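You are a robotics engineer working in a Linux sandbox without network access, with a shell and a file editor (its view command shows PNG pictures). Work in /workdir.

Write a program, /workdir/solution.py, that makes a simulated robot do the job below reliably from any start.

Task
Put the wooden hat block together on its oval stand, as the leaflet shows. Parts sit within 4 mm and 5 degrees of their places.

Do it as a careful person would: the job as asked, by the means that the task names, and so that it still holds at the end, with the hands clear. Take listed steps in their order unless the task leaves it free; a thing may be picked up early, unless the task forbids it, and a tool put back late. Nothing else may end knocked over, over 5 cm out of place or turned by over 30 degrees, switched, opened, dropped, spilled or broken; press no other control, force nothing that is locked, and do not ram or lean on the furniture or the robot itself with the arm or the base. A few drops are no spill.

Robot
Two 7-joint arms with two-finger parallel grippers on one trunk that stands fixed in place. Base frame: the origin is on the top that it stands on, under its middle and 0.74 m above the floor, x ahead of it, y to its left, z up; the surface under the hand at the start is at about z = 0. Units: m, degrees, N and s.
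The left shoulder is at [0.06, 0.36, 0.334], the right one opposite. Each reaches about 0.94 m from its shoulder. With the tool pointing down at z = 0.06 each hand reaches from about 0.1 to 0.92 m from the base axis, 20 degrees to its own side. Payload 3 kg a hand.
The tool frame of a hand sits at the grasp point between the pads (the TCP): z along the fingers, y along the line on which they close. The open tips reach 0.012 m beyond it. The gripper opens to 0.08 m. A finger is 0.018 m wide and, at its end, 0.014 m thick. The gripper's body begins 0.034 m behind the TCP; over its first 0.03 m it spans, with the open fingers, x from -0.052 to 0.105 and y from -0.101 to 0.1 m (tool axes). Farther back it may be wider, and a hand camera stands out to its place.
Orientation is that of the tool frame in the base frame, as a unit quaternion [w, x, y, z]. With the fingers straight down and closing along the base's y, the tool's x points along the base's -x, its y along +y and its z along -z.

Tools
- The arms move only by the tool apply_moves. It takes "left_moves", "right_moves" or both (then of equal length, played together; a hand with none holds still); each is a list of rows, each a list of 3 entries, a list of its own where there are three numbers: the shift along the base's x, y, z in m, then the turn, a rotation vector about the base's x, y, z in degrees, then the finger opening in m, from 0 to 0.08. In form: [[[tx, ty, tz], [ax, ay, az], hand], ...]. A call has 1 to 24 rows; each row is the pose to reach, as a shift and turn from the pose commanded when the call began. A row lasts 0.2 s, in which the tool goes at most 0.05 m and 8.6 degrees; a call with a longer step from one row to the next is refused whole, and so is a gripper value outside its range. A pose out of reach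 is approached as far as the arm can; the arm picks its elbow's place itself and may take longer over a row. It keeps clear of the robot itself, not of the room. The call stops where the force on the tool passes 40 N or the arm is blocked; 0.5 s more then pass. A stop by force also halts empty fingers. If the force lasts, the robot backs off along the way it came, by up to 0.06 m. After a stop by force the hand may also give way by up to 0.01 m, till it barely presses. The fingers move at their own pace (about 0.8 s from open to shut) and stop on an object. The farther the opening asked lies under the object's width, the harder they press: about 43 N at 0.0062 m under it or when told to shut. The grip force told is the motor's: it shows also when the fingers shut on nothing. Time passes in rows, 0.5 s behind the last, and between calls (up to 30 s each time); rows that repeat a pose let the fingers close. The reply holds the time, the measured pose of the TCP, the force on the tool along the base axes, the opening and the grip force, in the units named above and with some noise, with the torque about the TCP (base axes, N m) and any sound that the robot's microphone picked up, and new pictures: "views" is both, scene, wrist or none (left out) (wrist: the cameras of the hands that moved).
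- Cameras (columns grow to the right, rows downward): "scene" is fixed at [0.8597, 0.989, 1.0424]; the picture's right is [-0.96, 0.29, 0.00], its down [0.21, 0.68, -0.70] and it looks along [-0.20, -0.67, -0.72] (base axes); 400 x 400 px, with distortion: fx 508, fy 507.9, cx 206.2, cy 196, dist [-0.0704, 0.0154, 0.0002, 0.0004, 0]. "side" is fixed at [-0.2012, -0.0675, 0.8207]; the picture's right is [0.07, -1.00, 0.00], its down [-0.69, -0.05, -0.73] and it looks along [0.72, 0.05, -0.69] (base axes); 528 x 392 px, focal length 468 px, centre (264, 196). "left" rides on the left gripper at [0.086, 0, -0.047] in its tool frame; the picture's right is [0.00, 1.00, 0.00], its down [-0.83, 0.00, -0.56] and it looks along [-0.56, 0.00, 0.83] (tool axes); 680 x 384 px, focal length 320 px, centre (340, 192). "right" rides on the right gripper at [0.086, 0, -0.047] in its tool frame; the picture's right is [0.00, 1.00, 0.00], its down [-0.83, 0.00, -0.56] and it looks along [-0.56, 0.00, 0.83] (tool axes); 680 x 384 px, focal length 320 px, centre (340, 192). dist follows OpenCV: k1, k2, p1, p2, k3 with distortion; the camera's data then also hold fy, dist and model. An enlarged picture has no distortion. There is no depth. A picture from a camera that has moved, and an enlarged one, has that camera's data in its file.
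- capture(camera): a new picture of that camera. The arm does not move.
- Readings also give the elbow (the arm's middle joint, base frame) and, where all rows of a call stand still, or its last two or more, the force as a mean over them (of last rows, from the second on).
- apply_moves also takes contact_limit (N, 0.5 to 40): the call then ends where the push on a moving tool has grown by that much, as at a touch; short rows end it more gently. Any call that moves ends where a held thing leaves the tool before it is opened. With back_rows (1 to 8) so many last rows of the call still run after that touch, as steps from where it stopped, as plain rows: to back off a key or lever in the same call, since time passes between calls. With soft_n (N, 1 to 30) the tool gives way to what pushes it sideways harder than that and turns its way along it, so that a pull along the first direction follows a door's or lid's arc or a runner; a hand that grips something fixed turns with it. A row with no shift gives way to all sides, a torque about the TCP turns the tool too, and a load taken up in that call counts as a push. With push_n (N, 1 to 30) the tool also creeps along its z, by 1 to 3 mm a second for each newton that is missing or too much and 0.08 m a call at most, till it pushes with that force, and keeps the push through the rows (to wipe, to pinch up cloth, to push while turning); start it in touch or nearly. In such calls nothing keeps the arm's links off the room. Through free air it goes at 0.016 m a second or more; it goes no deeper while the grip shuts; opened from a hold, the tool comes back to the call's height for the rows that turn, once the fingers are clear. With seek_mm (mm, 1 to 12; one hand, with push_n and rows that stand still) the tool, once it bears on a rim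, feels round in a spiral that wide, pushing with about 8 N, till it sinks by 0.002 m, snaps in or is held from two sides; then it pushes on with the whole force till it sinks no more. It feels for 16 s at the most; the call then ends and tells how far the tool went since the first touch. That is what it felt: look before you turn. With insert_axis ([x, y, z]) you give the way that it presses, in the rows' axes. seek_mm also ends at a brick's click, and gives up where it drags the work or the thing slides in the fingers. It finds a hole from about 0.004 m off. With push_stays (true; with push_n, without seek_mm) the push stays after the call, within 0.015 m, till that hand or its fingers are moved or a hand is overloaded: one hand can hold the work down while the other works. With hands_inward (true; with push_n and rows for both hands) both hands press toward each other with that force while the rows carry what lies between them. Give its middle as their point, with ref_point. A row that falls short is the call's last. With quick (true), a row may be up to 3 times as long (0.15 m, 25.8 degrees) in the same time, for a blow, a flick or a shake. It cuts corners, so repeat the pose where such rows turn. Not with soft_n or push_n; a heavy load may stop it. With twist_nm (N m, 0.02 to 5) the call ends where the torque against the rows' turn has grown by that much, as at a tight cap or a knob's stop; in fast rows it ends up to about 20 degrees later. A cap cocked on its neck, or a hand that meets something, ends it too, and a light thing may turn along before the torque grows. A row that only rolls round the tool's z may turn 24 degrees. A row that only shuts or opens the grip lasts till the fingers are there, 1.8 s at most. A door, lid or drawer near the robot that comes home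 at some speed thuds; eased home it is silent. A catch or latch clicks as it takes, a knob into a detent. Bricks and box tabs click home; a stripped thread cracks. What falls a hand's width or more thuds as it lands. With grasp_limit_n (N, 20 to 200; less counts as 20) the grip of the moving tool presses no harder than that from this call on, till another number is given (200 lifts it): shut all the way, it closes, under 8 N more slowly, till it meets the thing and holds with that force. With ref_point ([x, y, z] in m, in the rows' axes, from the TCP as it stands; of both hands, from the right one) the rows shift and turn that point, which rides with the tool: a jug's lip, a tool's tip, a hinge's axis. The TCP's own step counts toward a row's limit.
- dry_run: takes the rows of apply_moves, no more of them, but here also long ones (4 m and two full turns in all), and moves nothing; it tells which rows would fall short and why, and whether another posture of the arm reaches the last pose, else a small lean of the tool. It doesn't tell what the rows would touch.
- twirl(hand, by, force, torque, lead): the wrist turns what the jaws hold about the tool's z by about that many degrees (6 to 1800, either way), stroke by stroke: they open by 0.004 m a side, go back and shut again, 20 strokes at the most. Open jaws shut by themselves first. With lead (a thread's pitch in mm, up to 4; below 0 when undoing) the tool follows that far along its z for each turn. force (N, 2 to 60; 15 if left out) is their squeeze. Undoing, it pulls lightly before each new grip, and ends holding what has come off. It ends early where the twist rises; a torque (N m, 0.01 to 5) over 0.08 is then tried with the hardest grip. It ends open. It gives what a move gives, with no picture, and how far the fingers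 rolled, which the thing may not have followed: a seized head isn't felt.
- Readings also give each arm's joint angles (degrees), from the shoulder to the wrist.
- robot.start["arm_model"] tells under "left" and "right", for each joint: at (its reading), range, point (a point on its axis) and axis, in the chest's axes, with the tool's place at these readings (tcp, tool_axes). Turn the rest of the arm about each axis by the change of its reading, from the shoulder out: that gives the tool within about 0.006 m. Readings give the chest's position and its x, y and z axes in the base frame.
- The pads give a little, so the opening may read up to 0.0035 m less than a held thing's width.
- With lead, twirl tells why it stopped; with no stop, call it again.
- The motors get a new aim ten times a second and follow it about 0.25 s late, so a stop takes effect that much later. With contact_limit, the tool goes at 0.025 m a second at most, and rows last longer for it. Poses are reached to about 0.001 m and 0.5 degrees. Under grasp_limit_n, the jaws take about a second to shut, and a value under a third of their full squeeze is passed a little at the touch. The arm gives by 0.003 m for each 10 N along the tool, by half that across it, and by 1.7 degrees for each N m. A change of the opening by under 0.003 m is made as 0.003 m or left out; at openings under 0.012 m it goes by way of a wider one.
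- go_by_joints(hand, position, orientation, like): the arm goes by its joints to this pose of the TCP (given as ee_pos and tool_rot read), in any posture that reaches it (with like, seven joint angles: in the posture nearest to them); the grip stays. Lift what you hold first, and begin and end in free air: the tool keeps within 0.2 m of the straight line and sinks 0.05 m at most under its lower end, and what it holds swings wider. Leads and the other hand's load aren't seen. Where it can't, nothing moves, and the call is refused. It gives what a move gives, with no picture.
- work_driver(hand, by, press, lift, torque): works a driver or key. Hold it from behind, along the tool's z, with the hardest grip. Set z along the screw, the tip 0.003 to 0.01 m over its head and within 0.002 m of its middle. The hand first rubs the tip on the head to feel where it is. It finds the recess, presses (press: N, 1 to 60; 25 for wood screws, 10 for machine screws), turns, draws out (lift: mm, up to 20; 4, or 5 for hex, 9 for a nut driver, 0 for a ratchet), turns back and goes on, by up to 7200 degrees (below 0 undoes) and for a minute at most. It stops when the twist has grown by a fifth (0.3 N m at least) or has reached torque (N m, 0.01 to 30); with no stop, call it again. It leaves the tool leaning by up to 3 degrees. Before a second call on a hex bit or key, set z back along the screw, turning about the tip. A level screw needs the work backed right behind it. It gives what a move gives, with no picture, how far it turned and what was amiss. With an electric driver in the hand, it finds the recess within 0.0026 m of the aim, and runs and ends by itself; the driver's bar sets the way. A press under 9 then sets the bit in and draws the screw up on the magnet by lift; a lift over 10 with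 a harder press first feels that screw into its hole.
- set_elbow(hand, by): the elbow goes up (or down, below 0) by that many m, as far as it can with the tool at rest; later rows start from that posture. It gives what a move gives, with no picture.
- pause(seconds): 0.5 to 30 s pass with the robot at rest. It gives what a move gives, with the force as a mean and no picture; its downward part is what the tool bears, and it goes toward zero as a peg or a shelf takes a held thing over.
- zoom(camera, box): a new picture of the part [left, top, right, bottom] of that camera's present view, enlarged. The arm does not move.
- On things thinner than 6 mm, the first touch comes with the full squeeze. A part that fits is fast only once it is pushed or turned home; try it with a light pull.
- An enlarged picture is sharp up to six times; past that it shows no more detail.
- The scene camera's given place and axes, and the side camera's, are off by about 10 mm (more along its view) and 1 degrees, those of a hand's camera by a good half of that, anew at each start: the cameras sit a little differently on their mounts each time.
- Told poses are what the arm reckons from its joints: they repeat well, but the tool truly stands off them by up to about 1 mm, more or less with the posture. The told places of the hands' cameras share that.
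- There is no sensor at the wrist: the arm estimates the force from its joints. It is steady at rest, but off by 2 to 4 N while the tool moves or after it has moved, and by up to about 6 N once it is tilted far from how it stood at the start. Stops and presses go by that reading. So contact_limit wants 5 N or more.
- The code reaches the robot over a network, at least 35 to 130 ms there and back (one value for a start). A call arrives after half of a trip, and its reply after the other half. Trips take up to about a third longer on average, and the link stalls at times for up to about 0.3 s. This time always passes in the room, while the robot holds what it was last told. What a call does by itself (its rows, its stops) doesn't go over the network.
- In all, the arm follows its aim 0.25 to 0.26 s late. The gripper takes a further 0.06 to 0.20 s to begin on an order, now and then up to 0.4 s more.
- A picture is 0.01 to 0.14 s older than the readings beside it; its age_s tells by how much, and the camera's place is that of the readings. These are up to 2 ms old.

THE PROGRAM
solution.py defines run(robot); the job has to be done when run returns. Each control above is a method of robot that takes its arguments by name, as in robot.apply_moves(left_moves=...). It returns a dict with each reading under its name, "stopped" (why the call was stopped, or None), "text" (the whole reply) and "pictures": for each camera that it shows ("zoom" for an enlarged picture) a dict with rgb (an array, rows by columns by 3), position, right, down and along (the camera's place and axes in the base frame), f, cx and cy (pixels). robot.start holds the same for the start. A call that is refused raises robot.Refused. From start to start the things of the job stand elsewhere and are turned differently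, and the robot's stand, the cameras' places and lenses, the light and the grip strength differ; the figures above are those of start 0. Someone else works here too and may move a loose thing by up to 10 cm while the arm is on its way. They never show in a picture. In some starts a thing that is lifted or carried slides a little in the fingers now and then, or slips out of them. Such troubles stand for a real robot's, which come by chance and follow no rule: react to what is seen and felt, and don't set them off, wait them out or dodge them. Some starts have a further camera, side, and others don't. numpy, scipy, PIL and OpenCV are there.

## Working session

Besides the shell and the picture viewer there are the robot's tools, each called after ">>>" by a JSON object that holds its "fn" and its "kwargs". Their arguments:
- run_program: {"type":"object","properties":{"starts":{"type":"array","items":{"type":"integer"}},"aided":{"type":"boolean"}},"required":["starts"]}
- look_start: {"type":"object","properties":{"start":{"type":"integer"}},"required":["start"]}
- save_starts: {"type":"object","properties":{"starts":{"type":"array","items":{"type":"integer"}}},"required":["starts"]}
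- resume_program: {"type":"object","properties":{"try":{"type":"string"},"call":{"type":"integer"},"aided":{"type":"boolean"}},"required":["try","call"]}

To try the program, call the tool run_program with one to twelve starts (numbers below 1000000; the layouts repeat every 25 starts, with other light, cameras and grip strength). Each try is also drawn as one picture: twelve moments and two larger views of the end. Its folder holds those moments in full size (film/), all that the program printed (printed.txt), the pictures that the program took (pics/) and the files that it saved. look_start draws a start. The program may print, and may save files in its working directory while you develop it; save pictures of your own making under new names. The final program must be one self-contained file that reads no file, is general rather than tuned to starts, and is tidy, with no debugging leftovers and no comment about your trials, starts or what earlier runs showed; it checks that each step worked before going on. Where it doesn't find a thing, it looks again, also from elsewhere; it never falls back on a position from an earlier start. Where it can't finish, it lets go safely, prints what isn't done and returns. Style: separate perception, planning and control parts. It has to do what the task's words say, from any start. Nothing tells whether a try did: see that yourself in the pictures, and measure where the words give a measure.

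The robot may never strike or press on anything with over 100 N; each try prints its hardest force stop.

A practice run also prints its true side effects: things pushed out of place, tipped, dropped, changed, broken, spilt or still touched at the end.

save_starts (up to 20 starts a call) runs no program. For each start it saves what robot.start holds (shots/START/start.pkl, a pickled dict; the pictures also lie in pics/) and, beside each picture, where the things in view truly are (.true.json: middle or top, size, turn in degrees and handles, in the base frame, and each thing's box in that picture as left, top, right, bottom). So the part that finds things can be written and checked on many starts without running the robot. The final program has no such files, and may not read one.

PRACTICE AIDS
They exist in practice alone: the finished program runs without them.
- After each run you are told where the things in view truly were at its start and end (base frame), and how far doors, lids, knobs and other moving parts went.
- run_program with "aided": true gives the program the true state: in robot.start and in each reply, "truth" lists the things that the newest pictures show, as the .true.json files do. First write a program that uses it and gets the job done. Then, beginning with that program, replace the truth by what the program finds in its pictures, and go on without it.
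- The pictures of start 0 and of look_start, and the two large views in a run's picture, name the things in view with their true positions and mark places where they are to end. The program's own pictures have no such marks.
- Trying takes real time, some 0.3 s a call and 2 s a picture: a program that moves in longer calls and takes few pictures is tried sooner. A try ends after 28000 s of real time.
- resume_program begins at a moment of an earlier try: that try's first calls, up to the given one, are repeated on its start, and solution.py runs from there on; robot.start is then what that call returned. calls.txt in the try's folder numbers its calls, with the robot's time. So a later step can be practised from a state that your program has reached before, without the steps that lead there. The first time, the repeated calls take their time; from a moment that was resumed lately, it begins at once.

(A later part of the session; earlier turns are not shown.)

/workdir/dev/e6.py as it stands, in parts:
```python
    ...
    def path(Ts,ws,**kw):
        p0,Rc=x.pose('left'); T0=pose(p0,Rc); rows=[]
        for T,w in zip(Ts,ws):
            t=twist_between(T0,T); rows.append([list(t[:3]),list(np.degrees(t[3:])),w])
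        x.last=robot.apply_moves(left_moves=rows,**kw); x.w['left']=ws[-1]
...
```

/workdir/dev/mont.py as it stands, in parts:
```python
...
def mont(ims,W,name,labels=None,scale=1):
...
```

View /workdir/v/m.png

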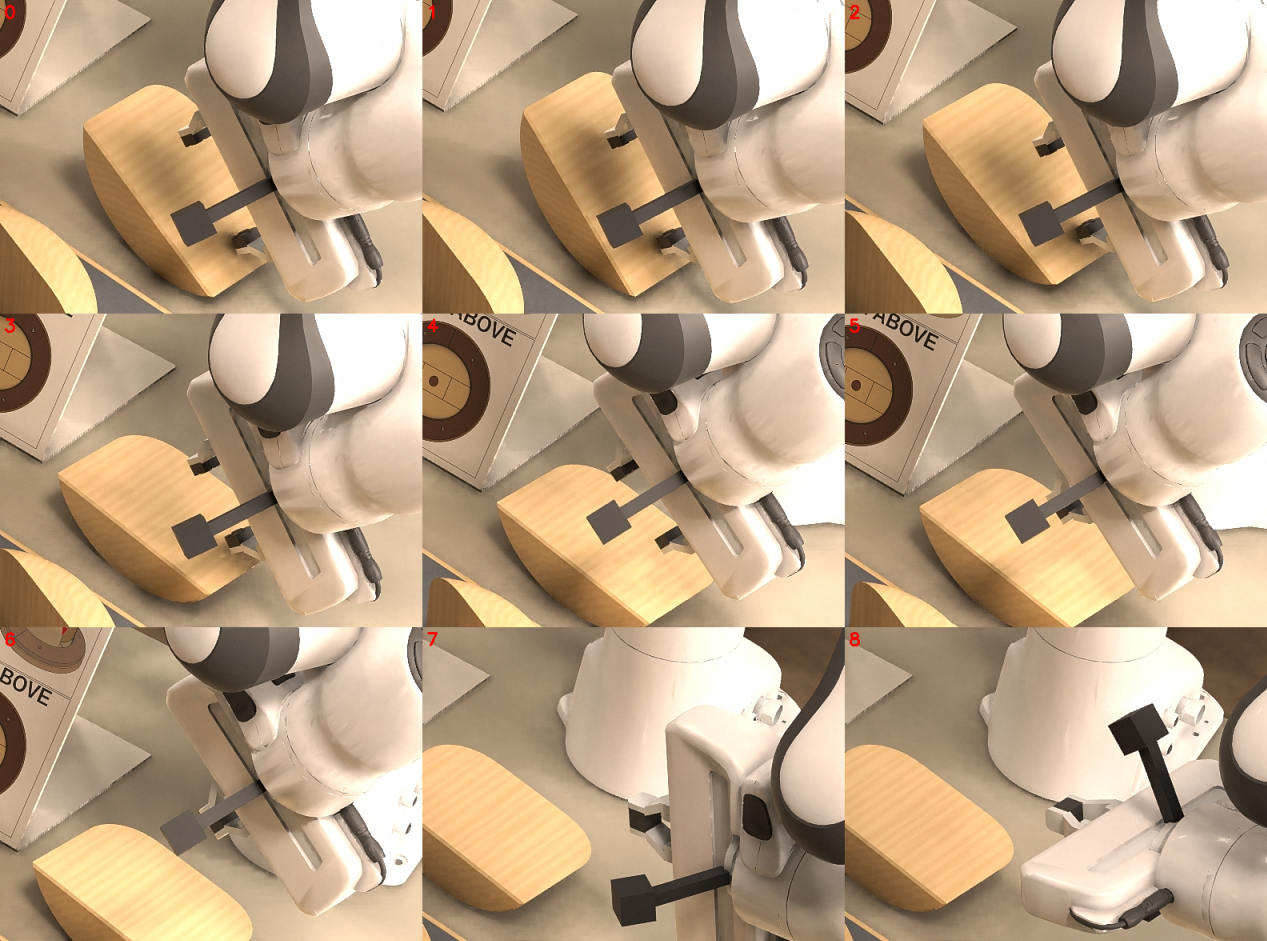

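```bash
cd /workdir; ls -la . src dev runs v 2>/dev/null | head -120; cat src/a_geometry.py
```

```text
.:
total 52
drwxr-xr-x  9 agent agent  4096 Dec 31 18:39 .
drwxr-xr-x 22 root  root   4096 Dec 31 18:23 ..
drwxr-xr-x  2 agent agent  4096 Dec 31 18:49 dev
drwxr-xr-x  2 agent agent  4096 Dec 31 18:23 pics
drwxr-xr-x 10 agent agent  4096 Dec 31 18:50 runs
drwxr-xr-x 27 agent agent  4096 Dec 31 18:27 shots
-rw-r--r--  1 agent agent 12337 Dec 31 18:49 solution.py
drwxr-xr-x  2 agent agent  4096 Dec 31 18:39 src
drwxr-xr-x  3 agent agent  4096 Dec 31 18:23 start0
drwxr-xr-x  2 agent agent  4096 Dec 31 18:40 v

dev:
total 68
drwxr-xr-x 2 agent agent  4096 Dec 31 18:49 .
drwxr-xr-x 9 agent agent  4096 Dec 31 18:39 ..
-rw-r--r-- 1 agent agent  1458 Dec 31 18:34 e1.py
-rw-r--r-- 1 agent agent  1846 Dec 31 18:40 e2.py
-rw-r--r-- 1 agent agent   460 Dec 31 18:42 e3.py
-rw-r--r-- 1 agent agent  1083 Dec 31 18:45 e4.py
-rw-r--r-- 1 agent agent  2992 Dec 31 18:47 e5.py
-rw-r--r-- 1 agent agent  2762 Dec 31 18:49 e6.py
-rw-r--r-- 1 agent agent   930 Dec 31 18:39 fit1.py
-rw-r--r-- 1 agent agent  1373 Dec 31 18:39 fit2.py
-rw-r--r-- 1 agent agent  3342 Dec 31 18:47 kin0.py
-rw-r--r-- 1 agent agent   831 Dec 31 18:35 mont.py
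-rw-r--r-- 1 agent agent 10704 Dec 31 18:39 shapes_fit.py
-rw-r--r-- 1 agent agent   925 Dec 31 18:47 t_kin.py
-rw-r--r-- 1 agent agent  2114 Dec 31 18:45 xlib.py

runs:
total 40
drwxr-xr-x 10 agent agent 4096 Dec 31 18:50 .
drwxr-xr-x  9 agent agent 4096 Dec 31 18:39 ..
drwxr-xr-x  4 agent agent 4096 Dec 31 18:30 003_start9
drwxr-xr-x  4 agent agent 4096 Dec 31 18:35 004_start8
drwxr-xr-x  4 agent agent 4096 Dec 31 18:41 005_start9
drwxr-xr-x  4 agent agent 4096 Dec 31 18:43 006_start1
drwxr-xr-x  4 agent agent 4096 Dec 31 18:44 007_start8
drwxr-xr-x  4 agent agent 4096 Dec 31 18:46 008_start8
drwxr-xr-x  4 agent agent 4096 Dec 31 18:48 009_start8
drwxr-xr-x  4 agent agent 4096 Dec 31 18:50 010_start8

src:
total 16
drwxr-xr-x 2 agent agent 4096 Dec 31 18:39 .
drwxr-xr-x 9 agent agent 4096 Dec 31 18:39 ..
-rw-r--r-- 1 agent agent 4118 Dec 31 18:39 a_geometry.py

v:
total 17068
drwxr-xr-x 2 agent agent    4096 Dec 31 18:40 .
drwxr-xr-x 9 agent agent    4096 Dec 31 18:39 ..
-rw-r--r-- 1 agent agent    1807 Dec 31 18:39 fit1.pkl
-rw-r--r-- 1 agent agent    2920 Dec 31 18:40 fit2.pkl
-rw-r--r-- 1 agent agent 1899591 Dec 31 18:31 leaf.png
-rw-r--r-- 1 agent agent 1520958 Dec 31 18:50 m.png
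-rw-r--r-- 1 agent agent 3037772 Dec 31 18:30 m_scene0.png
-rw-r--r-- 1 agent agent 3009610 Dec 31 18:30 m_scene1.png
-rw-r--r-- 1 agent agent 3948011 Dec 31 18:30 m_side0.png
-rw-r--r-- 1 agent agent 4035714 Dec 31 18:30 m_side1.png
import itertools
from dataclasses import dataclass, field

import cv2
import numpy as np
from scipy.spatial import ConvexHull
from scipy.spatial.transform import Rotation

# ======================================================================================
# Geometry: poses are 4 x 4 matrices, lengths are in metres and angles in degrees
# ======================================================================================

X, Y, Z = np.eye(3)


def unit(v):
    v = np.asarray(v, float)
    return v / np.maximum(np.linalg.norm(v, axis=-1, keepdims=True), 1e-12)


def pose(position=(0, 0, 0), rotation=None):
    T = np.eye(4)
    T[:3, 3] = position
    if rotation is not None:
        T[:3, :3] = rotation
    return T


def turn(axis, degrees):
    return pose(rotation=cv2.Rodrigues(np.radians(degrees) * unit(axis))[0])


def inverse(T):
    return pose(-T[:3, :3].T @ T[:3, 3], T[:3, :3].T)


def apply(T, points):
    return np.asarray(points) @ T[:3, :3].T + T[:3, 3]


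def shifted(T, shift):
    return pose(shift) @ T


def nudged(T, twist):
    """T shifted by twist[:3] and turned about its own origin by twist[3:] (radians)."""
    return pose(T[:3, 3] + twist[:3], cv2.Rodrigues(np.asarray(twist[3:], float))[0] @ T[:3, :3])


def twist_between(A, B):
    """The twist that nudges A into B."""
    return np.r_[B[:3, 3] - A[:3, 3], Rotation.from_matrix(B[:3, :3] @ A[:3, :3].T).as_rotvec()]


def gap_between(A, B):
    """Distance and angle from one pose to another."""
    twist = twist_between(A, B)
    return np.linalg.norm(twist[:3]), np.degrees(np.linalg.norm(twist[3:]))


def between(A, B, share):
    return nudged(A, share * twist_between(A, B))


def angle_between(a, b):
    return np.degrees(np.arccos(np.clip(unit(a) @ unit(b), -1, 1)))


def heading(v):
    return np.degrees(np.arctan2(v[1], v[0]))


def box_corners(low, high):
    return np.array(list(itertools.product(*zip(low, high))), float)


class Solid:
    """A convex body, kept as its corners and its faces' planes."""

    def __init__(self, points):
        self.hull = ConvexHull(points)
        self.corners = self.hull.points[self.hull.vertices]
        planes = self.hull.equations
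        self.planes = planes[np.unique(planes.round(4), axis=0, return_index=True)[1]]
        self.centre = (self.corners.min(0) + self.corners.max(0)) / 2
        self.radius = np.linalg.norm(self.corners - self.centre, axis=1).max()

    def distance(self, points):
        """How far outside the points lie at least; below zero inside."""
        return (points @ self.planes[:, :3].T + self.planes[:, 3]).max(-1)

    def hides(self, eye, points, grow=0.0):
        """Which of the sight lines from the eye to the points pass through the body."""
        rays = points - eye
        reach = np.clip(rays @ (self.centre - eye) / (rays * rays).sum(1), 0, 1)
        near = np.linalg.norm(eye + reach[:, None] * rays - self.centre, axis=1) < self.radius + max(2 * grow, 0)
        hidden = np.zeros(len(points), bool)
        if near.any():
            height = self.planes[:, :3] @ eye + self.planes[:, 3] - grow
            rate = rays[near] @ self.planes[:, :3].T
            crossing = -height / np.where(np.abs(rate) < 1e-12, 1e-12, rate)
            enter = np.where(rate <= -1e-12, crossing, 0).max(1)
            leave = np.where(rate > -1e-12, crossing, 1).min(1)
            hidden[near] = np.maximum(enter, 0) < np.minimum(leave, 1)
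        return hidden

    def skin(self, spacing):
        """Points all over the surface, about that far apart."""
        points = []
        for a, b, c in self.hull.points[self.hull.simplices]:
            n = int(np.ceil(max(np.linalg.norm(b - a), np.linalg.norm(c - a), np.linalg.norm(c - b)) / spacing * 1.5))
            i, j = np.nonzero(np.add.outer(np.arange(n + 1), np.arange(n + 1)) <= n)
            points.append(a + np.outer(i / n, b - a) + np.outer(j / n, c - a))
        return thinned(np.vstack([self.corners] + points), spacing)


def thinned(points, spacing):
    return points[np.sort(np.unique(np.round(points / spacing), axis=0, return_index=True)[1])]
```

```bash
cd /workdir; cat dev/kin0.py; cat dev/shapes_fit.py; cat dev/xlib.py; cat dev/mont.py
```

```text
class Chain:
    """The kinematics of one arm. Every method works on many postures at once."""

    EASY = np.array([0.0, -10.0, 0.0, 130.0, 0.0, 62.0, 0.0])

    def __init__(self, model, chest):
        self.zero = np.array(model["at"])
        self.low, self.high = np.array(model["range"]).T
        self.points = apply(chest, model["point"])
        self.axes = unit(model["axis"]) @ chest[:3, :3].T
        self.tool = chest @ pose(model["tcp"], Rotation.from_matrix(np.array(model["tool_axes"]).T).as_matrix())
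        self.shoulder = self.points[0]

    def forward(self, q):
        """The joints' points and axes and the tool's pose."""
        angles = np.radians(np.atleast_2d(q) - self.zero)
        T = np.tile(np.eye(4), (len(angles), 1, 1))
        points, axes = np.empty((2, len(angles), 7, 3))
        for j, (point, axis) in enumerate(zip(self.points, self.axes)):
            points[:, j] = T[:, :3, :3] @ point + T[:, :3, 3]
            axes[:, j] = T[:, :3, :3] @ axis
            K = np.cross(np.eye(3), axis)
            a = angles[:, j, None, None]
            step = np.zeros_like(T)
            step[:, :3, :3] = np.eye(3) + np.sin(a) * K + (1 - np.cos(a)) * (K @ K)
            step[:, :3, 3] = point - step[:, :3, :3] @ point
            step[:, 3, 3] = 1
            T = T @ step
        return points, axes, T @ self.tool

    def follow(self, q, goals, rounds=12, ease=0.0, margin=4.0):
        """Postures near q that reach the goals, and whether they do."""
        goals = np.reshape(goals, (-1, 4, 4))
        q = np.array(np.broadcast_to(q, (len(goals), 7)), float)
        for left in range(rounds, -1, -1):
            points, axes, T = self.forward(q)
            spin = Rotation.from_matrix(goals[:, :3, :3] @ T[:, :3, :3].transpose(0, 2, 1)).as_rotvec()
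            error = np.c_[goals[:, :3, 3] - T[:, :3, 3], 0.3 * spin]
            if not left:
                return q, np.linalg.norm(error, axis=1) < 0.002
            J = np.concatenate([np.cross(axes, T[:, None, :3, 3] - points), 0.3 * axes], 2)
            pull = np.radians(self.EASY - q) * [0, 0.5, 1, 0, 0.3, 0, 0] * ease * (left > 3)
            error = error - np.einsum("nji,nj->ni", J, pull)
            step = pull + (J @ np.linalg.solve(J.transpose(0, 2, 1) @ J + 2e-4 * np.eye(6), error[..., None]))[..., 0]
            step /= np.maximum(1, np.abs(step).max(1, keepdims=True) / 0.5)
            q = np.clip(q + np.degrees(step), self.low + margin, self.high - margin)

    def postures(self, goals):
        """For each goal the easy, elbow-up posture, and whether it reaches."""
        goals = np.reshape(goals, (-1, 4, 4))
        q = np.tile(self.EASY, (len(goals), 1))
        reach = goals[:, :3, 3] - 0.2 * goals[:, :3, 2] - self.shoulder
        ahead = self.forward(self.EASY)[2][0, :3, 3] - self.shoulder
        q[:, 0] = np.degrees(np.arctan2(reach[:, 1], reach[:, 0]) - np.arctan2(ahead[1], ahead[0])) * self.axes[0, 2]
        _, axes, T = self.forward(q)
        quats = Rotation.from_matrix(goals[:, :3, :3] @ T[:, :3, :3].transpose(0, 2, 1)).as_quat()
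        roll = np.degrees(2 * np.arctan2((quats[:, :3] * axes[:, 6]).sum(1), quats[:, 3]))
        middle = (self.low[6] + self.high[6]) / 2
        q[:, 6] = (roll - middle + 180) % 360 - 180 + middle
        return self.follow(q, goals, rounds=22, ease=0.4)
import sys; sys.path.insert(0,'/workdir')
from src.a_geometry import *
import pickle
P=dict(ca=.09,cb=.075,ch=.104,sh=.035,sra=.04,srb=.04,sp=2.0,ly=.025,sx=.036,sy=.025,kx=.036,ky=.025,kxb=.036,kyb=.025,kh=.104,
 nr=.011,nh=.124,nl=.113,nc=.0015,nn=.008,
 ba=.132,bb=.118,ia=.092,ib=.077,bh=.03,oh=.011,cw=.003,chh=.003,bx=0.0003,hx=.065,hy=.083,hr=.005,hz=.02,
 ta=.137,tb=.122,th=.018,tc=0.001,px=.065,py=.083,pr=.004,ph=.037,pc=.002,
 ox=.41,oy=.155,oz=.011,rim=.007,rz=.011)
def ring(a,b,z,t): return np.c_[a*np.cos(t),b*np.sin(t),np.full(len(t),z)]
def crown_rings(P):
    yield P['ca'],P['cb'],0
    for u in np.linspace(0,np.pi/2,9):
        c,s=max(np.cos(u),0)**(2/P['sp']),np.sin(u)**(2/P['sp'])
        yield P['ca']-P['sra']*(1-c),P['cb']-P['srb']*(1-c),P['ch']-P['sh']*(1-s)
def lathe(prof,n=20,at=(0,0)):
    t=np.arange(n)*2*np.pi/n
    return np.vstack([ring(r,r,z,t) for r,z in prof])+[at[0],at[1],0]
def parts(kind,P):
    "list of convex point sets, list of marks (polyline, normal)"
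    if kind=='long':
        o=[]
        for a,b,z in crown_rings(P):
            t0=np.arcsin(P['ly']/b); o.append(ring(a,b,z,np.linspace(t0,np.pi-t0,25)))
        return [np.vstack(o)-[0,.05,0]],[]
    if kind=='short':
        o=[np.array([[P['sx'],s*P['sy'],z] for s in(-1,1) for z in (0,P['ch'])])]
        for a,b,z in crown_rings(P):
            t0=np.arcsin(P['sy']/b); r=ring(a,b,z,np.linspace(-t0,t0,9)); r[:,0]=np.maximum(r[:,0],P['sx']+1e-4); o.append(r)
        return [np.vstack(o)-[.063,0,0]],[]
    if kind=='key':
        b=np.array([[s*x,t*y,z] for s in(-1,1) for t in(-1,1) for x,y,z in((P['kxb'],P['kyb'],0),(P['kx'],P['ky'],P['kh']))])
        return [b,lathe([(P['nr'],P['nl']),(P['nr'],P['nh']-P['nc']),(P['nr']-P['nc'],P['nh'])]),lathe([(P['nn'],P['kh']),(P['nn'],P['nl'])])],[]
    if kind=='stand':
        t=np.arange(96)*2*np.pi/96
        o=[np.vstack([ring(P['ta'],P['tb'],z,t) for z in(0,P['th'])])]
        for s in(-1,1):
            for u in (-1,1): o.append(lathe([(P['pr'],P['th']),(P['pr'],P['ph']-P['pc']),(P['pr']-P['pc'],P['ph'])],12,(s*P['px'],u*P['py'])))
        return o,[]
    if kind=='board':
        c=np.array([[1,1],[-1,1],[-1,-1],[1,-1],[1,1]])*[P['ox']-P['rim'],P['oy']-P['rim']]
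        return [box_corners([-P['ox'],-P['oy'],0],[P['ox'],P['oy'],P['oz']])],[(np.c_[c,np.full(5,P['rz'])],Z)]
def brim_grid(P,n=49):
    t=np.linspace(-np.pi/2,np.pi/2,n)
    G=np.stack([ring(a,b,z,t) for a,b,z in [(P['ia'],P['ib'],0),(P['ba'],P['bb'],0),(P['ba'],P['bb'],P['oh']),(P['ia']+P['cw'],P['ib']+P['cw'],P['bh']),(P['ia'],P['ib'],P['bh']-P['chh'])]],1)
    G[[0,-1],:,0]=P['bx']
    return G
def brim_holes(P):
    o=[]
    for s in(-1,1):
        a,b=(P['ia']+P['ba'])/2,(P['ib']+P['bb'])/2
        out=unit([P['hx']/a**2,s*P['hy']/b**2,0]); sl=(P['bh']-P['oh'])/(P['ba']-P['ia']-P['cw'])
        t=np.linspace(0,2*np.pi,13); c=ring(P['hr'],P['hr'],0,t); c[:,2]=-sl*(c@out)
        o.append((c+[P['hx'],s*P['hy'],P['hz']],unit(Z+sl*out)))
    return o
def verts(kind,P):
    if kind=='brim': return np.vstack([brim_grid(P).reshape(-1,3)]+[m for m,_ in brim_holes(P)])
    a,m=parts(kind,P); return np.vstack(a+[x for x,_ in m])
class Shape:
    def __init__(s,kind,P):
        s.kind=kind; s.V=verts(kind,P); E=[];N1=[];N2=[];C=[]; off=0
        if kind=='brim':
            G=brim_grid(P); n,m=G.shape[:2]; marks=brim_holes(P)
            s.solids=[Solid(G[i:i+4].reshape(-1,3)) for i in range(0,n-1,3)]
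            F=np.zeros((n-1,m,3))
            for i in range(n-1):
                for j in range(m):
                    k=(j+1)%m; f=unit(np.cross(G[i+1,k]-G[i,j],G[i+1,j]-G[i,k])); cen=G[i:i+2].mean((0,1))
                    F[i,j]=f*np.sign(f@((G[i,j]+G[i+1,k])/2-cen))
            for i in range(n-1):
                for j in range(m): E.append((i*m+j,(i+1)*m+j)); N1.append(F[i,j]); N2.append(F[i,j-1]); C.append(True)
            for i in range(n):
                for j in range(m):
                    E.append((i*m+j,i*m+(j+1)%m)); N1.append(F[i-1,j] if i>0 else -X); N2.append(F[i,j] if i<n-1 else -X); C.append(i in(0,n-1))
            off=n*m
        else:
            sets,marks=parts(kind,P); s.solids=[]
            for pts in sets:
                so=Solid(pts); s.solids.append(so); h=so.hull
                for f,(tri,nb) in enumerate(zip(h.simplices,h.neighbors)):
                    for k in range(3):
                        if nb[k]>f:
                            n1,n2=h.equations[f,:3],h.equations[nb[k],:3]
                            if n1@n2<0.999999: E.append((off+tri[k-1],off+tri[k-2])); N1.append(n1); N2.append(n2); C.append(n1@n2<0.6)
                off+=len(pts)
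        for line,nrm in marks:
            for i in range(len(line)-1): E.append((off+i,off+i+1)); N1.append(nrm); N2.append(nrm); C.append(True)
            off+=len(line)
        s.E=np.array(E); s.N1=np.array(N1); s.N2=np.array(N2); s.C=np.array(C)
class View:
    def __init__(s,p):
        s.p=p; s.cam=p['cam']; s.f=p['f']; s.c=np.array([p['cx'],p['cy']])
        R=np.c_[p['right'],p['down'],p['along']]; u,_,v=np.linalg.svd(R); s.told=pose(p['position'],u@v)
        lab=cv2.cvtColor(p['rgb'].astype(np.float32)/255,cv2.COLOR_RGB2Lab)*np.float32([1,1.3,1.3])
        s.img=cv2.GaussianBlur(lab,(0,0),0.7); s.d=np.zeros(6)
    def T(s,M): return s.told@nudged(np.eye(4),M[s.cam])@nudged(np.eye(4),s.d)
PIX=-0.5
def measure(v,M,bodies,r,gap=3):
    Tc=v.T(M); Ti=inverse(Tc); out=[]
    for bi,(sh,T) in enumerate(bodies):
        eye=apply(inverse(T),Tc[:3,3]); a,b=sh.V[sh.E[:,0]],sh.V[sh.E[:,1]]; d=unit(eye-(a+b)/2)
        c1,c2=(sh.N1*d).sum(1),(sh.N2*d).sum(1)
        sel=((c1>0)!=(c2>0))|(sh.C&(c1>0.12)&(c2>0.12))
        A,B=apply(Ti@T,a),apply(Ti@T,b); sel&=(A[:,2]>.02)&(B[:,2]>.02)
        idx=np.nonzero(sel)[0]
        if not len(idx): continue
        ua,ub=A[idx,:2]/A[idx,2:]*v.f,B[idx,:2]/B[idx,2:]*v.f; L=np.linalg.norm(ub-ua,axis=1); cum=np.cumsum(L)
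        at=np.arange(gap/2,cum[-1],gap); k=np.searchsorted(cum,at); t=1-(cum[k]-at)/L[k]; e=idx[k]
        Xl=a[e]+t[:,None]*(b[e]-a[e]); Xw=apply(T,Xl); Xc=apply(Ti,Xw); uv=Xc[:,:2]/Xc[:,2:]*v.f+v.c+PIX
        n=unit((ub-ua)[k][:,::-1]*[1,-1])
        no=(sh.N1[e]+sh.N2[e])@(Ti@T)[:3,:3].T; X2=Xc+1e-4*no; du=X2[:,:2]/X2[:,2:]-Xc[:,:2]/Xc[:,2:]; n*=np.where((du*n).sum(1)<0,-1,1)[:,None]
        H,W=v.img.shape[:2]; ok=(uv>3).all(1)&(uv<[W-4,H-4]).all(1)
        if not v.p['zoom']: ok&=~((uv[:,1]>280)&(np.abs(uv[:,0]-340)>70)&(np.abs(uv[:,0]-340)<290))
        for bj,(s2,T2) in enumerate(bodies):
            ey=apply(inverse(T2),Tc[:3,3]); Pl=apply(inverse(T2),Xw)
            for so in s2.solids: ok&=~so.hides(ey,Pl,-0.0006)
        if not ok.any(): continue
        sil=((c1>0)!=(c2>0))[e][ok]
        e,t,Xl,uv,n=e[ok],t[ok],Xl[ok],uv[ok],n[ok]
        offs=np.arange(-r-1,r+1.01,0.5); g=(uv[:,None]+offs[None,:,None]*n[:,None]).astype(np.float32)
        tg=n[:,::-1]*[1,-1]
        prof=sum(cv2.remap(v.img,(g+q*tg[:,None]).astype(np.float32),None,cv2.INTER_CUBIC,borderMode=cv2.BORDER_REPLICATE) for q in(-1,0,1))/3
        G=np.linalg.norm(prof[:,2:]-prof[:,:-2],axis=2); o=offs[1:-1]
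        pk=(G[:,1:-1]>=G[:,:-2])&(G[:,1:-1]>G[:,2:]); sc=pk*np.minimum(G[:,1:-1],12)*np.exp(-0.5*(o[1:-1]/(0.7*r))**2)
        j=sc.argmax(1)+1; i=np.arange(len(j)); g0,gm,gp=G[i,j],G[i,j-1],G[i,j+1]
        sub=0.5*np.clip(0.5*(gm-gp)/np.minimum(gm-2*g0+gp,-1e-6),-.5,.5); w=np.clip((g0-1.2)/4,0,1)*(sc.max(1)>0)
        out.append(dict(v=v,b=bi,e=e,t=t,uv=uv,n=n,tgt=uv+(o[j]+sub)[:,None]*n,w=w,sil=sil,off=o[j]+sub))
    return out
def local(m,sh,V=None):
    V=sh.V if V is None else V; E=sh.E[m['e']]; return V[E[:,0]]*(1-m['t'][:,None])+V[E[:,1]]*m['t'][:,None]
def solve(views,M,bodies,meas,sig,P,free,prior=None,iters=3,vs=(0.0004,0.0008)):
    nb=len(bodies); cams=sorted(M); N=6*(nb+len(cams)+len(views))+len(free); kinds={sh.kind for sh,_ in bodies}
    dV={k:{f:(verts(k,{**P,f:P[f]+1e-5})-verts(k,P))/1e-5 for f in free} for k in kinds}
    for it in range(iters):
        Hs=np.zeros((N,N)); g=np.zeros(N); rs=[]
        for m in meas:
            v=m['v']; sh,T=bodies[m['b']]; Tc=v.T(M); Xw=apply(T,local(m,sh)); Xc=apply(inverse(Tc),Xw); n=m['n']
            r=((Xc[:,:2]/Xc[:,2:]*v.f+v.c+PIX-m['tgt'])*n).sum(1); m['r']=r
            Jc=np.c_[n,-(n*Xc[:,:2]).sum(1)/Xc[:,2]]*v.f/Xc[:,2:]; Jw=Jc@Tc[:3,:3].T
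            Jcam=-np.c_[Jc,np.cross(Xc,Jc)]; Jl=Jw@T[:3,:3]
            J=np.c_[Jw,np.cross(Xw-T[:3,3],Jw),Jcam,Jcam]
            if free: J=np.c_[J,np.stack([(local(m,sh,dV[sh.kind][f])*Jl).sum(1) for f in free],1)]
            ix=np.r_[6*m['b']+np.arange(6),6*(nb+cams.index(v.cam))+np.arange(6),6*(nb+len(cams)+views.index(v))+np.arange(6),N-len(free)+np.arange(len(free))].astype(int)
            w=m['w']/(1+(r/sig)**2)**2/max(sig,1)**2
            Hs[np.ix_(ix,ix)]+=J.T@(J*w[:,None]); g[ix]+=J.T@(w*r); rs.append(np.abs(r[m['w']>.5]))
        def pr(i,val,s): Hs[i,i]+=1/s**2; g[i]+=val/s**2
        for b in range(nb):
            for k in range(6): pr(6*b+k,0,0.01 if k<3 else 0.1)
            if prior and prior.get(b) is not None:
                T=bodies[b][1]; pr(6*b+2,T[2,3]-prior[b],2e-5); pr(6*b+3,-T[1,2],1e-4); pr(6*b+4,T[0,2],1e-4)
        for c,cam in enumerate(cams):
            for k in range(6): pr(6*(nb+c)+k,M[cam][k],0.006 if k<3 else 0.012)
        for c,v in enumerate(views):
            for k in range(6): pr(6*(nb+len(cams)+c)+k,v.d[k],vs[0] if k<3 else vs[1])
        for k,f in enumerate(free): pr(N-len(free)+k,0,0.002 if f!='sp' else 0.2)
        x=-np.linalg.solve(Hs,g)
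        for k,f in enumerate(free): P[f]+=x[N-len(free)+k]
        for b in range(nb):
            bodies[b][1]=nudged(bodies[b][1],x[6*b:6*b+6])
            if free: bodies[b][0].V=verts(bodies[b][0].kind,P)
        for c,cam in enumerate(cams): M[cam]=M[cam]+x[6*(nb+c):6*(nb+c)+6]
        for c,v in enumerate(views): v.d=v.d+x[6*(nb+len(cams)+c):][:6]
    rs=np.concatenate(rs); return np.median(rs),(rs<1).mean()
def draw(v,meas,S=2):
    im=cv2.resize(v.p['rgb'],None,fx=S,fy=S,interpolation=cv2.INTER_CUBIC)
    for m in meas:
        if m['v'] is v:
            for u,o,w in zip(m['uv'],m['off'],m['w']):
                q=np.round((u+.5)*S-.5).astype(int); cv2.circle(im,tuple(int(a) for a in q),1 if S>2 else 0,(0,255,0) if abs(o)<.7 and w>.3 else (255,0,0) if w>.3 else (0,0,255),-1)
    return im
def from_truth(t,P):
    kind={'oval':'stand','brim':'brim','long':'long','shor':'short','key ':'key','hat ':'board'}.get(t['name'][:4])
    if not kind: return None
    sh=Shape(kind,P); c=(sh.V.min(0)+sh.V.max(0))/2
    T=pose(t['centre'])@turn(Z,t['yaw'])
    if t['tilt']>60: T=T@turn(X,-90)
    return [sh,T@pose(-c)]
import numpy as np, pickle, os
from scipy.spatial.transform import Rotation as Rot
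R0=np.diag([-1.,1,-1])
def Rz(a): return Rot.from_euler('z',a,degrees=True).as_matrix()
def Ry(a): return Rot.from_euler('y',a,degrees=True).as_matrix()
def Rx(a): return Rot.from_euler('x',a,degrees=True).as_matrix()
CAMP=np.array([0.086,0,-0.047]); CAMA=np.array([-0.5628,0,0.8265])
class X:
    def __init__(s,robot):
        s.r=robot; s.last=robot.start; s.log=[]; s.w={'left':0.08,'right':0.08}
    def pose(s,h):
        q=s.last[h+'_tool_rot']; return np.array(s.last[h+'_ee_pos']), Rot.from_quat([q[1],q[2],q[3],q[0]]).as_matrix()
    def go(s,h,p,R,w=None,step=0.045,**kw):
        if w is not None: s.w[h]=w
        for it in range(4):
            p0,Rc=s.pose(h); d=np.array(p)-p0; rv=Rot.from_matrix(R@Rc.T).as_rotvec(degrees=True)
            n=int(max(1,np.ceil(np.linalg.norm(d)/step),np.ceil(np.linalg.norm(rv)/8)))
            rows=[[list(d*i/n),list(rv*i/n),s.w[h]] for i in range(1,min(n,24)+1)]
            s.last=s.r.apply_moves(**{h+'_moves':rows},**kw)
            if s.last['stopped']: print('stopped',s.last['stopped']); break
            if n<=24: break
        p0,Rc=s.pose(h)
        e=np.linalg.norm(p0-p)
        if e>0.003: print('short',h,np.round(p,3),np.round(p0,3))
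        return s.last
    def snap(s,cam,tag='',box=None):
        r=s.r.capture(camera=cam) if box is None else s.r.zoom(camera=cam,box=[int(b) for b in box])
        pic=dict(r['pictures'][cam if box is None else 'zoom']); pic['cam']=cam; pic['tag']=tag; pic['zoom']=box is not None
        pic['read']={k:v for k,v in s.last.items() if k not in('pictures','text')}
        s.log.append(pic); return pic
    def look(s,h,target,dist,yaw,elev):
        R=Rz(yaw)@Ry(elev-55.75)@R0
        p=np.array(target)-dist*(R@CAMA)-R@CAMP
        s.go(h,p,R)
    def save(s,name='log.pkl'):
        pickle.dump(dict(log=s.log,start={k:v for k,v in s.r.start.items()}),open(name,'wb'))
def proj(c,p):
    d=np.array(p)-c['position']; z=d@c['along']
    return np.stack([c['cx']+c['f']*(d@c['right'])/z, c['cy']+c['f']*(d@c['down'])/z],-1)
import pickle,sys,cv2,numpy as np
from PIL import Image
def mont(ims,W,name,labels=None,scale=1):
    h=max(i.shape[0] for i in ims); w=max(i.shape[1] for i in ims)
    out=np.zeros((h*((len(ims)+W-1)//W),w*W,3),np.uint8)
    for k,i in enumerate(ims):
        i=np.ascontiguousarray(i).copy()
        if labels is not None: cv2.putText(i,str(labels[k]),(5,22),0,0.7,(255,0,0),2)
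        out[k//W*h:k//W*h+i.shape[0],k%W*w:k%W*w+i.shape[1]]=i
    if scale!=1: out=cv2.resize(out,None,fx=scale,fy=scale,interpolation=cv2.INTER_AREA if scale<1 else cv2.INTER_CUBIC)
    Image.fromarray(out).save(name)
if __name__=='__main__':
    L=pickle.load(open(sys.argv[1],'rb'))['log']; idx=eval(sys.argv[2]); print(len(L))
    mont([L[i]['rgb'] for i in idx],int(sys.argv[3]),'v/m.png',list(idx),float(sys.argv[4]) if len(sys.argv)>4 else 1)
```

```bash
cd /workdir; python - <<'E'
import sys; sys.path.insert(0,'dev')
from mont import mont
from PIL import Image; import numpy as np
ims=[np.array(Image.open(f'start0/pics/000_{c}.png').convert('RGB')) for c in ('scene','side','left','right')]
mont(ims,2,'v/s0.png')
E
python dev/mont.py runs/004_start8/log.pkl "list(range(0,12))" 3 0.8; cat shots/0/pics/*scene.true.json | head -c 3500
```

```text
37
{"time_s": 0.0, "things": [{"name": "oval block stand", "centre": [0.523, -0.05, 0.03], "size": [0.274, 0.244, 0.037], "yaw": 93.0, "tilt": 0, "foot_top_z": [0.011, 0.048], "box": [168, 137, 254, 205]}, {"name": "brim half", "centre": [0.534, -0.258, 0.026], "size": [0.132, 0.236, 0.03], "yaw": -87.0, "tilt": 0, "foot_top_z": [0.011, 0.041], "box": [157, 112, 201, 149]}, {"name": "brim half", "centre": [0.579, -0.423, 0.026], "size": [0.132, 0.236, 0.03], "yaw": -84.0, "tilt": 0, "foot_top_z": [0.011, 0.041], "box": [133, 86, 203, 120]}, {"name": "long crown piece", "centre": [0.376, 0.165, 0.063], "size": [0.169, 0.05, 0.104], "yaw": 18.0, "tilt": 0, "foot_top_z": [0.011, 0.115], "box": [256, 172, 309, 224]}, {"name": "long crown piece", "centre": [0.517, 0.262, 0.063], "size": [0.169, 0.05, 0.104], "yaw": 98.0, "tilt": 0, "foot_top_z": [0.011, 0.115], "box": [226, 211, 266, 281]}, {"name": "short crown piece", "centre": [0.658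, 0.154, 0.063], "size": [0.054, 0.05, 0.104], "yaw": 157.0, "tilt": 0, "foot_top_z": [0.011, 0.115], "box": [170, 197, 194, 241]}, {"name": "short crown piece", "centre": [0.599, 0.229, 0.063], "size": [0.054, 0.05, 0.104], "yaw": 90.0, "tilt": 0, "foot_top_z": [0.011, 0.115], "box": [202, 212, 228, 259]}, {"name": "key piece", "centre": [0.654, 0.437, 0.025], "size": [0.072, 0.05, 0.124], "yaw": -38.0, "tilt": 90, "foot_top_z": [0.0, 0.05], "box": [196, 291, 243, 350]}, {"name": "hat board", "centre": [0.523, -0.05, 0.006], "size": [0.82, 0.31, 0.011], "yaw": 93.0, "tilt": 0, "foot_top_z": [0.0, 0.011], "box": [126, 87, 325, 303]}]}
```

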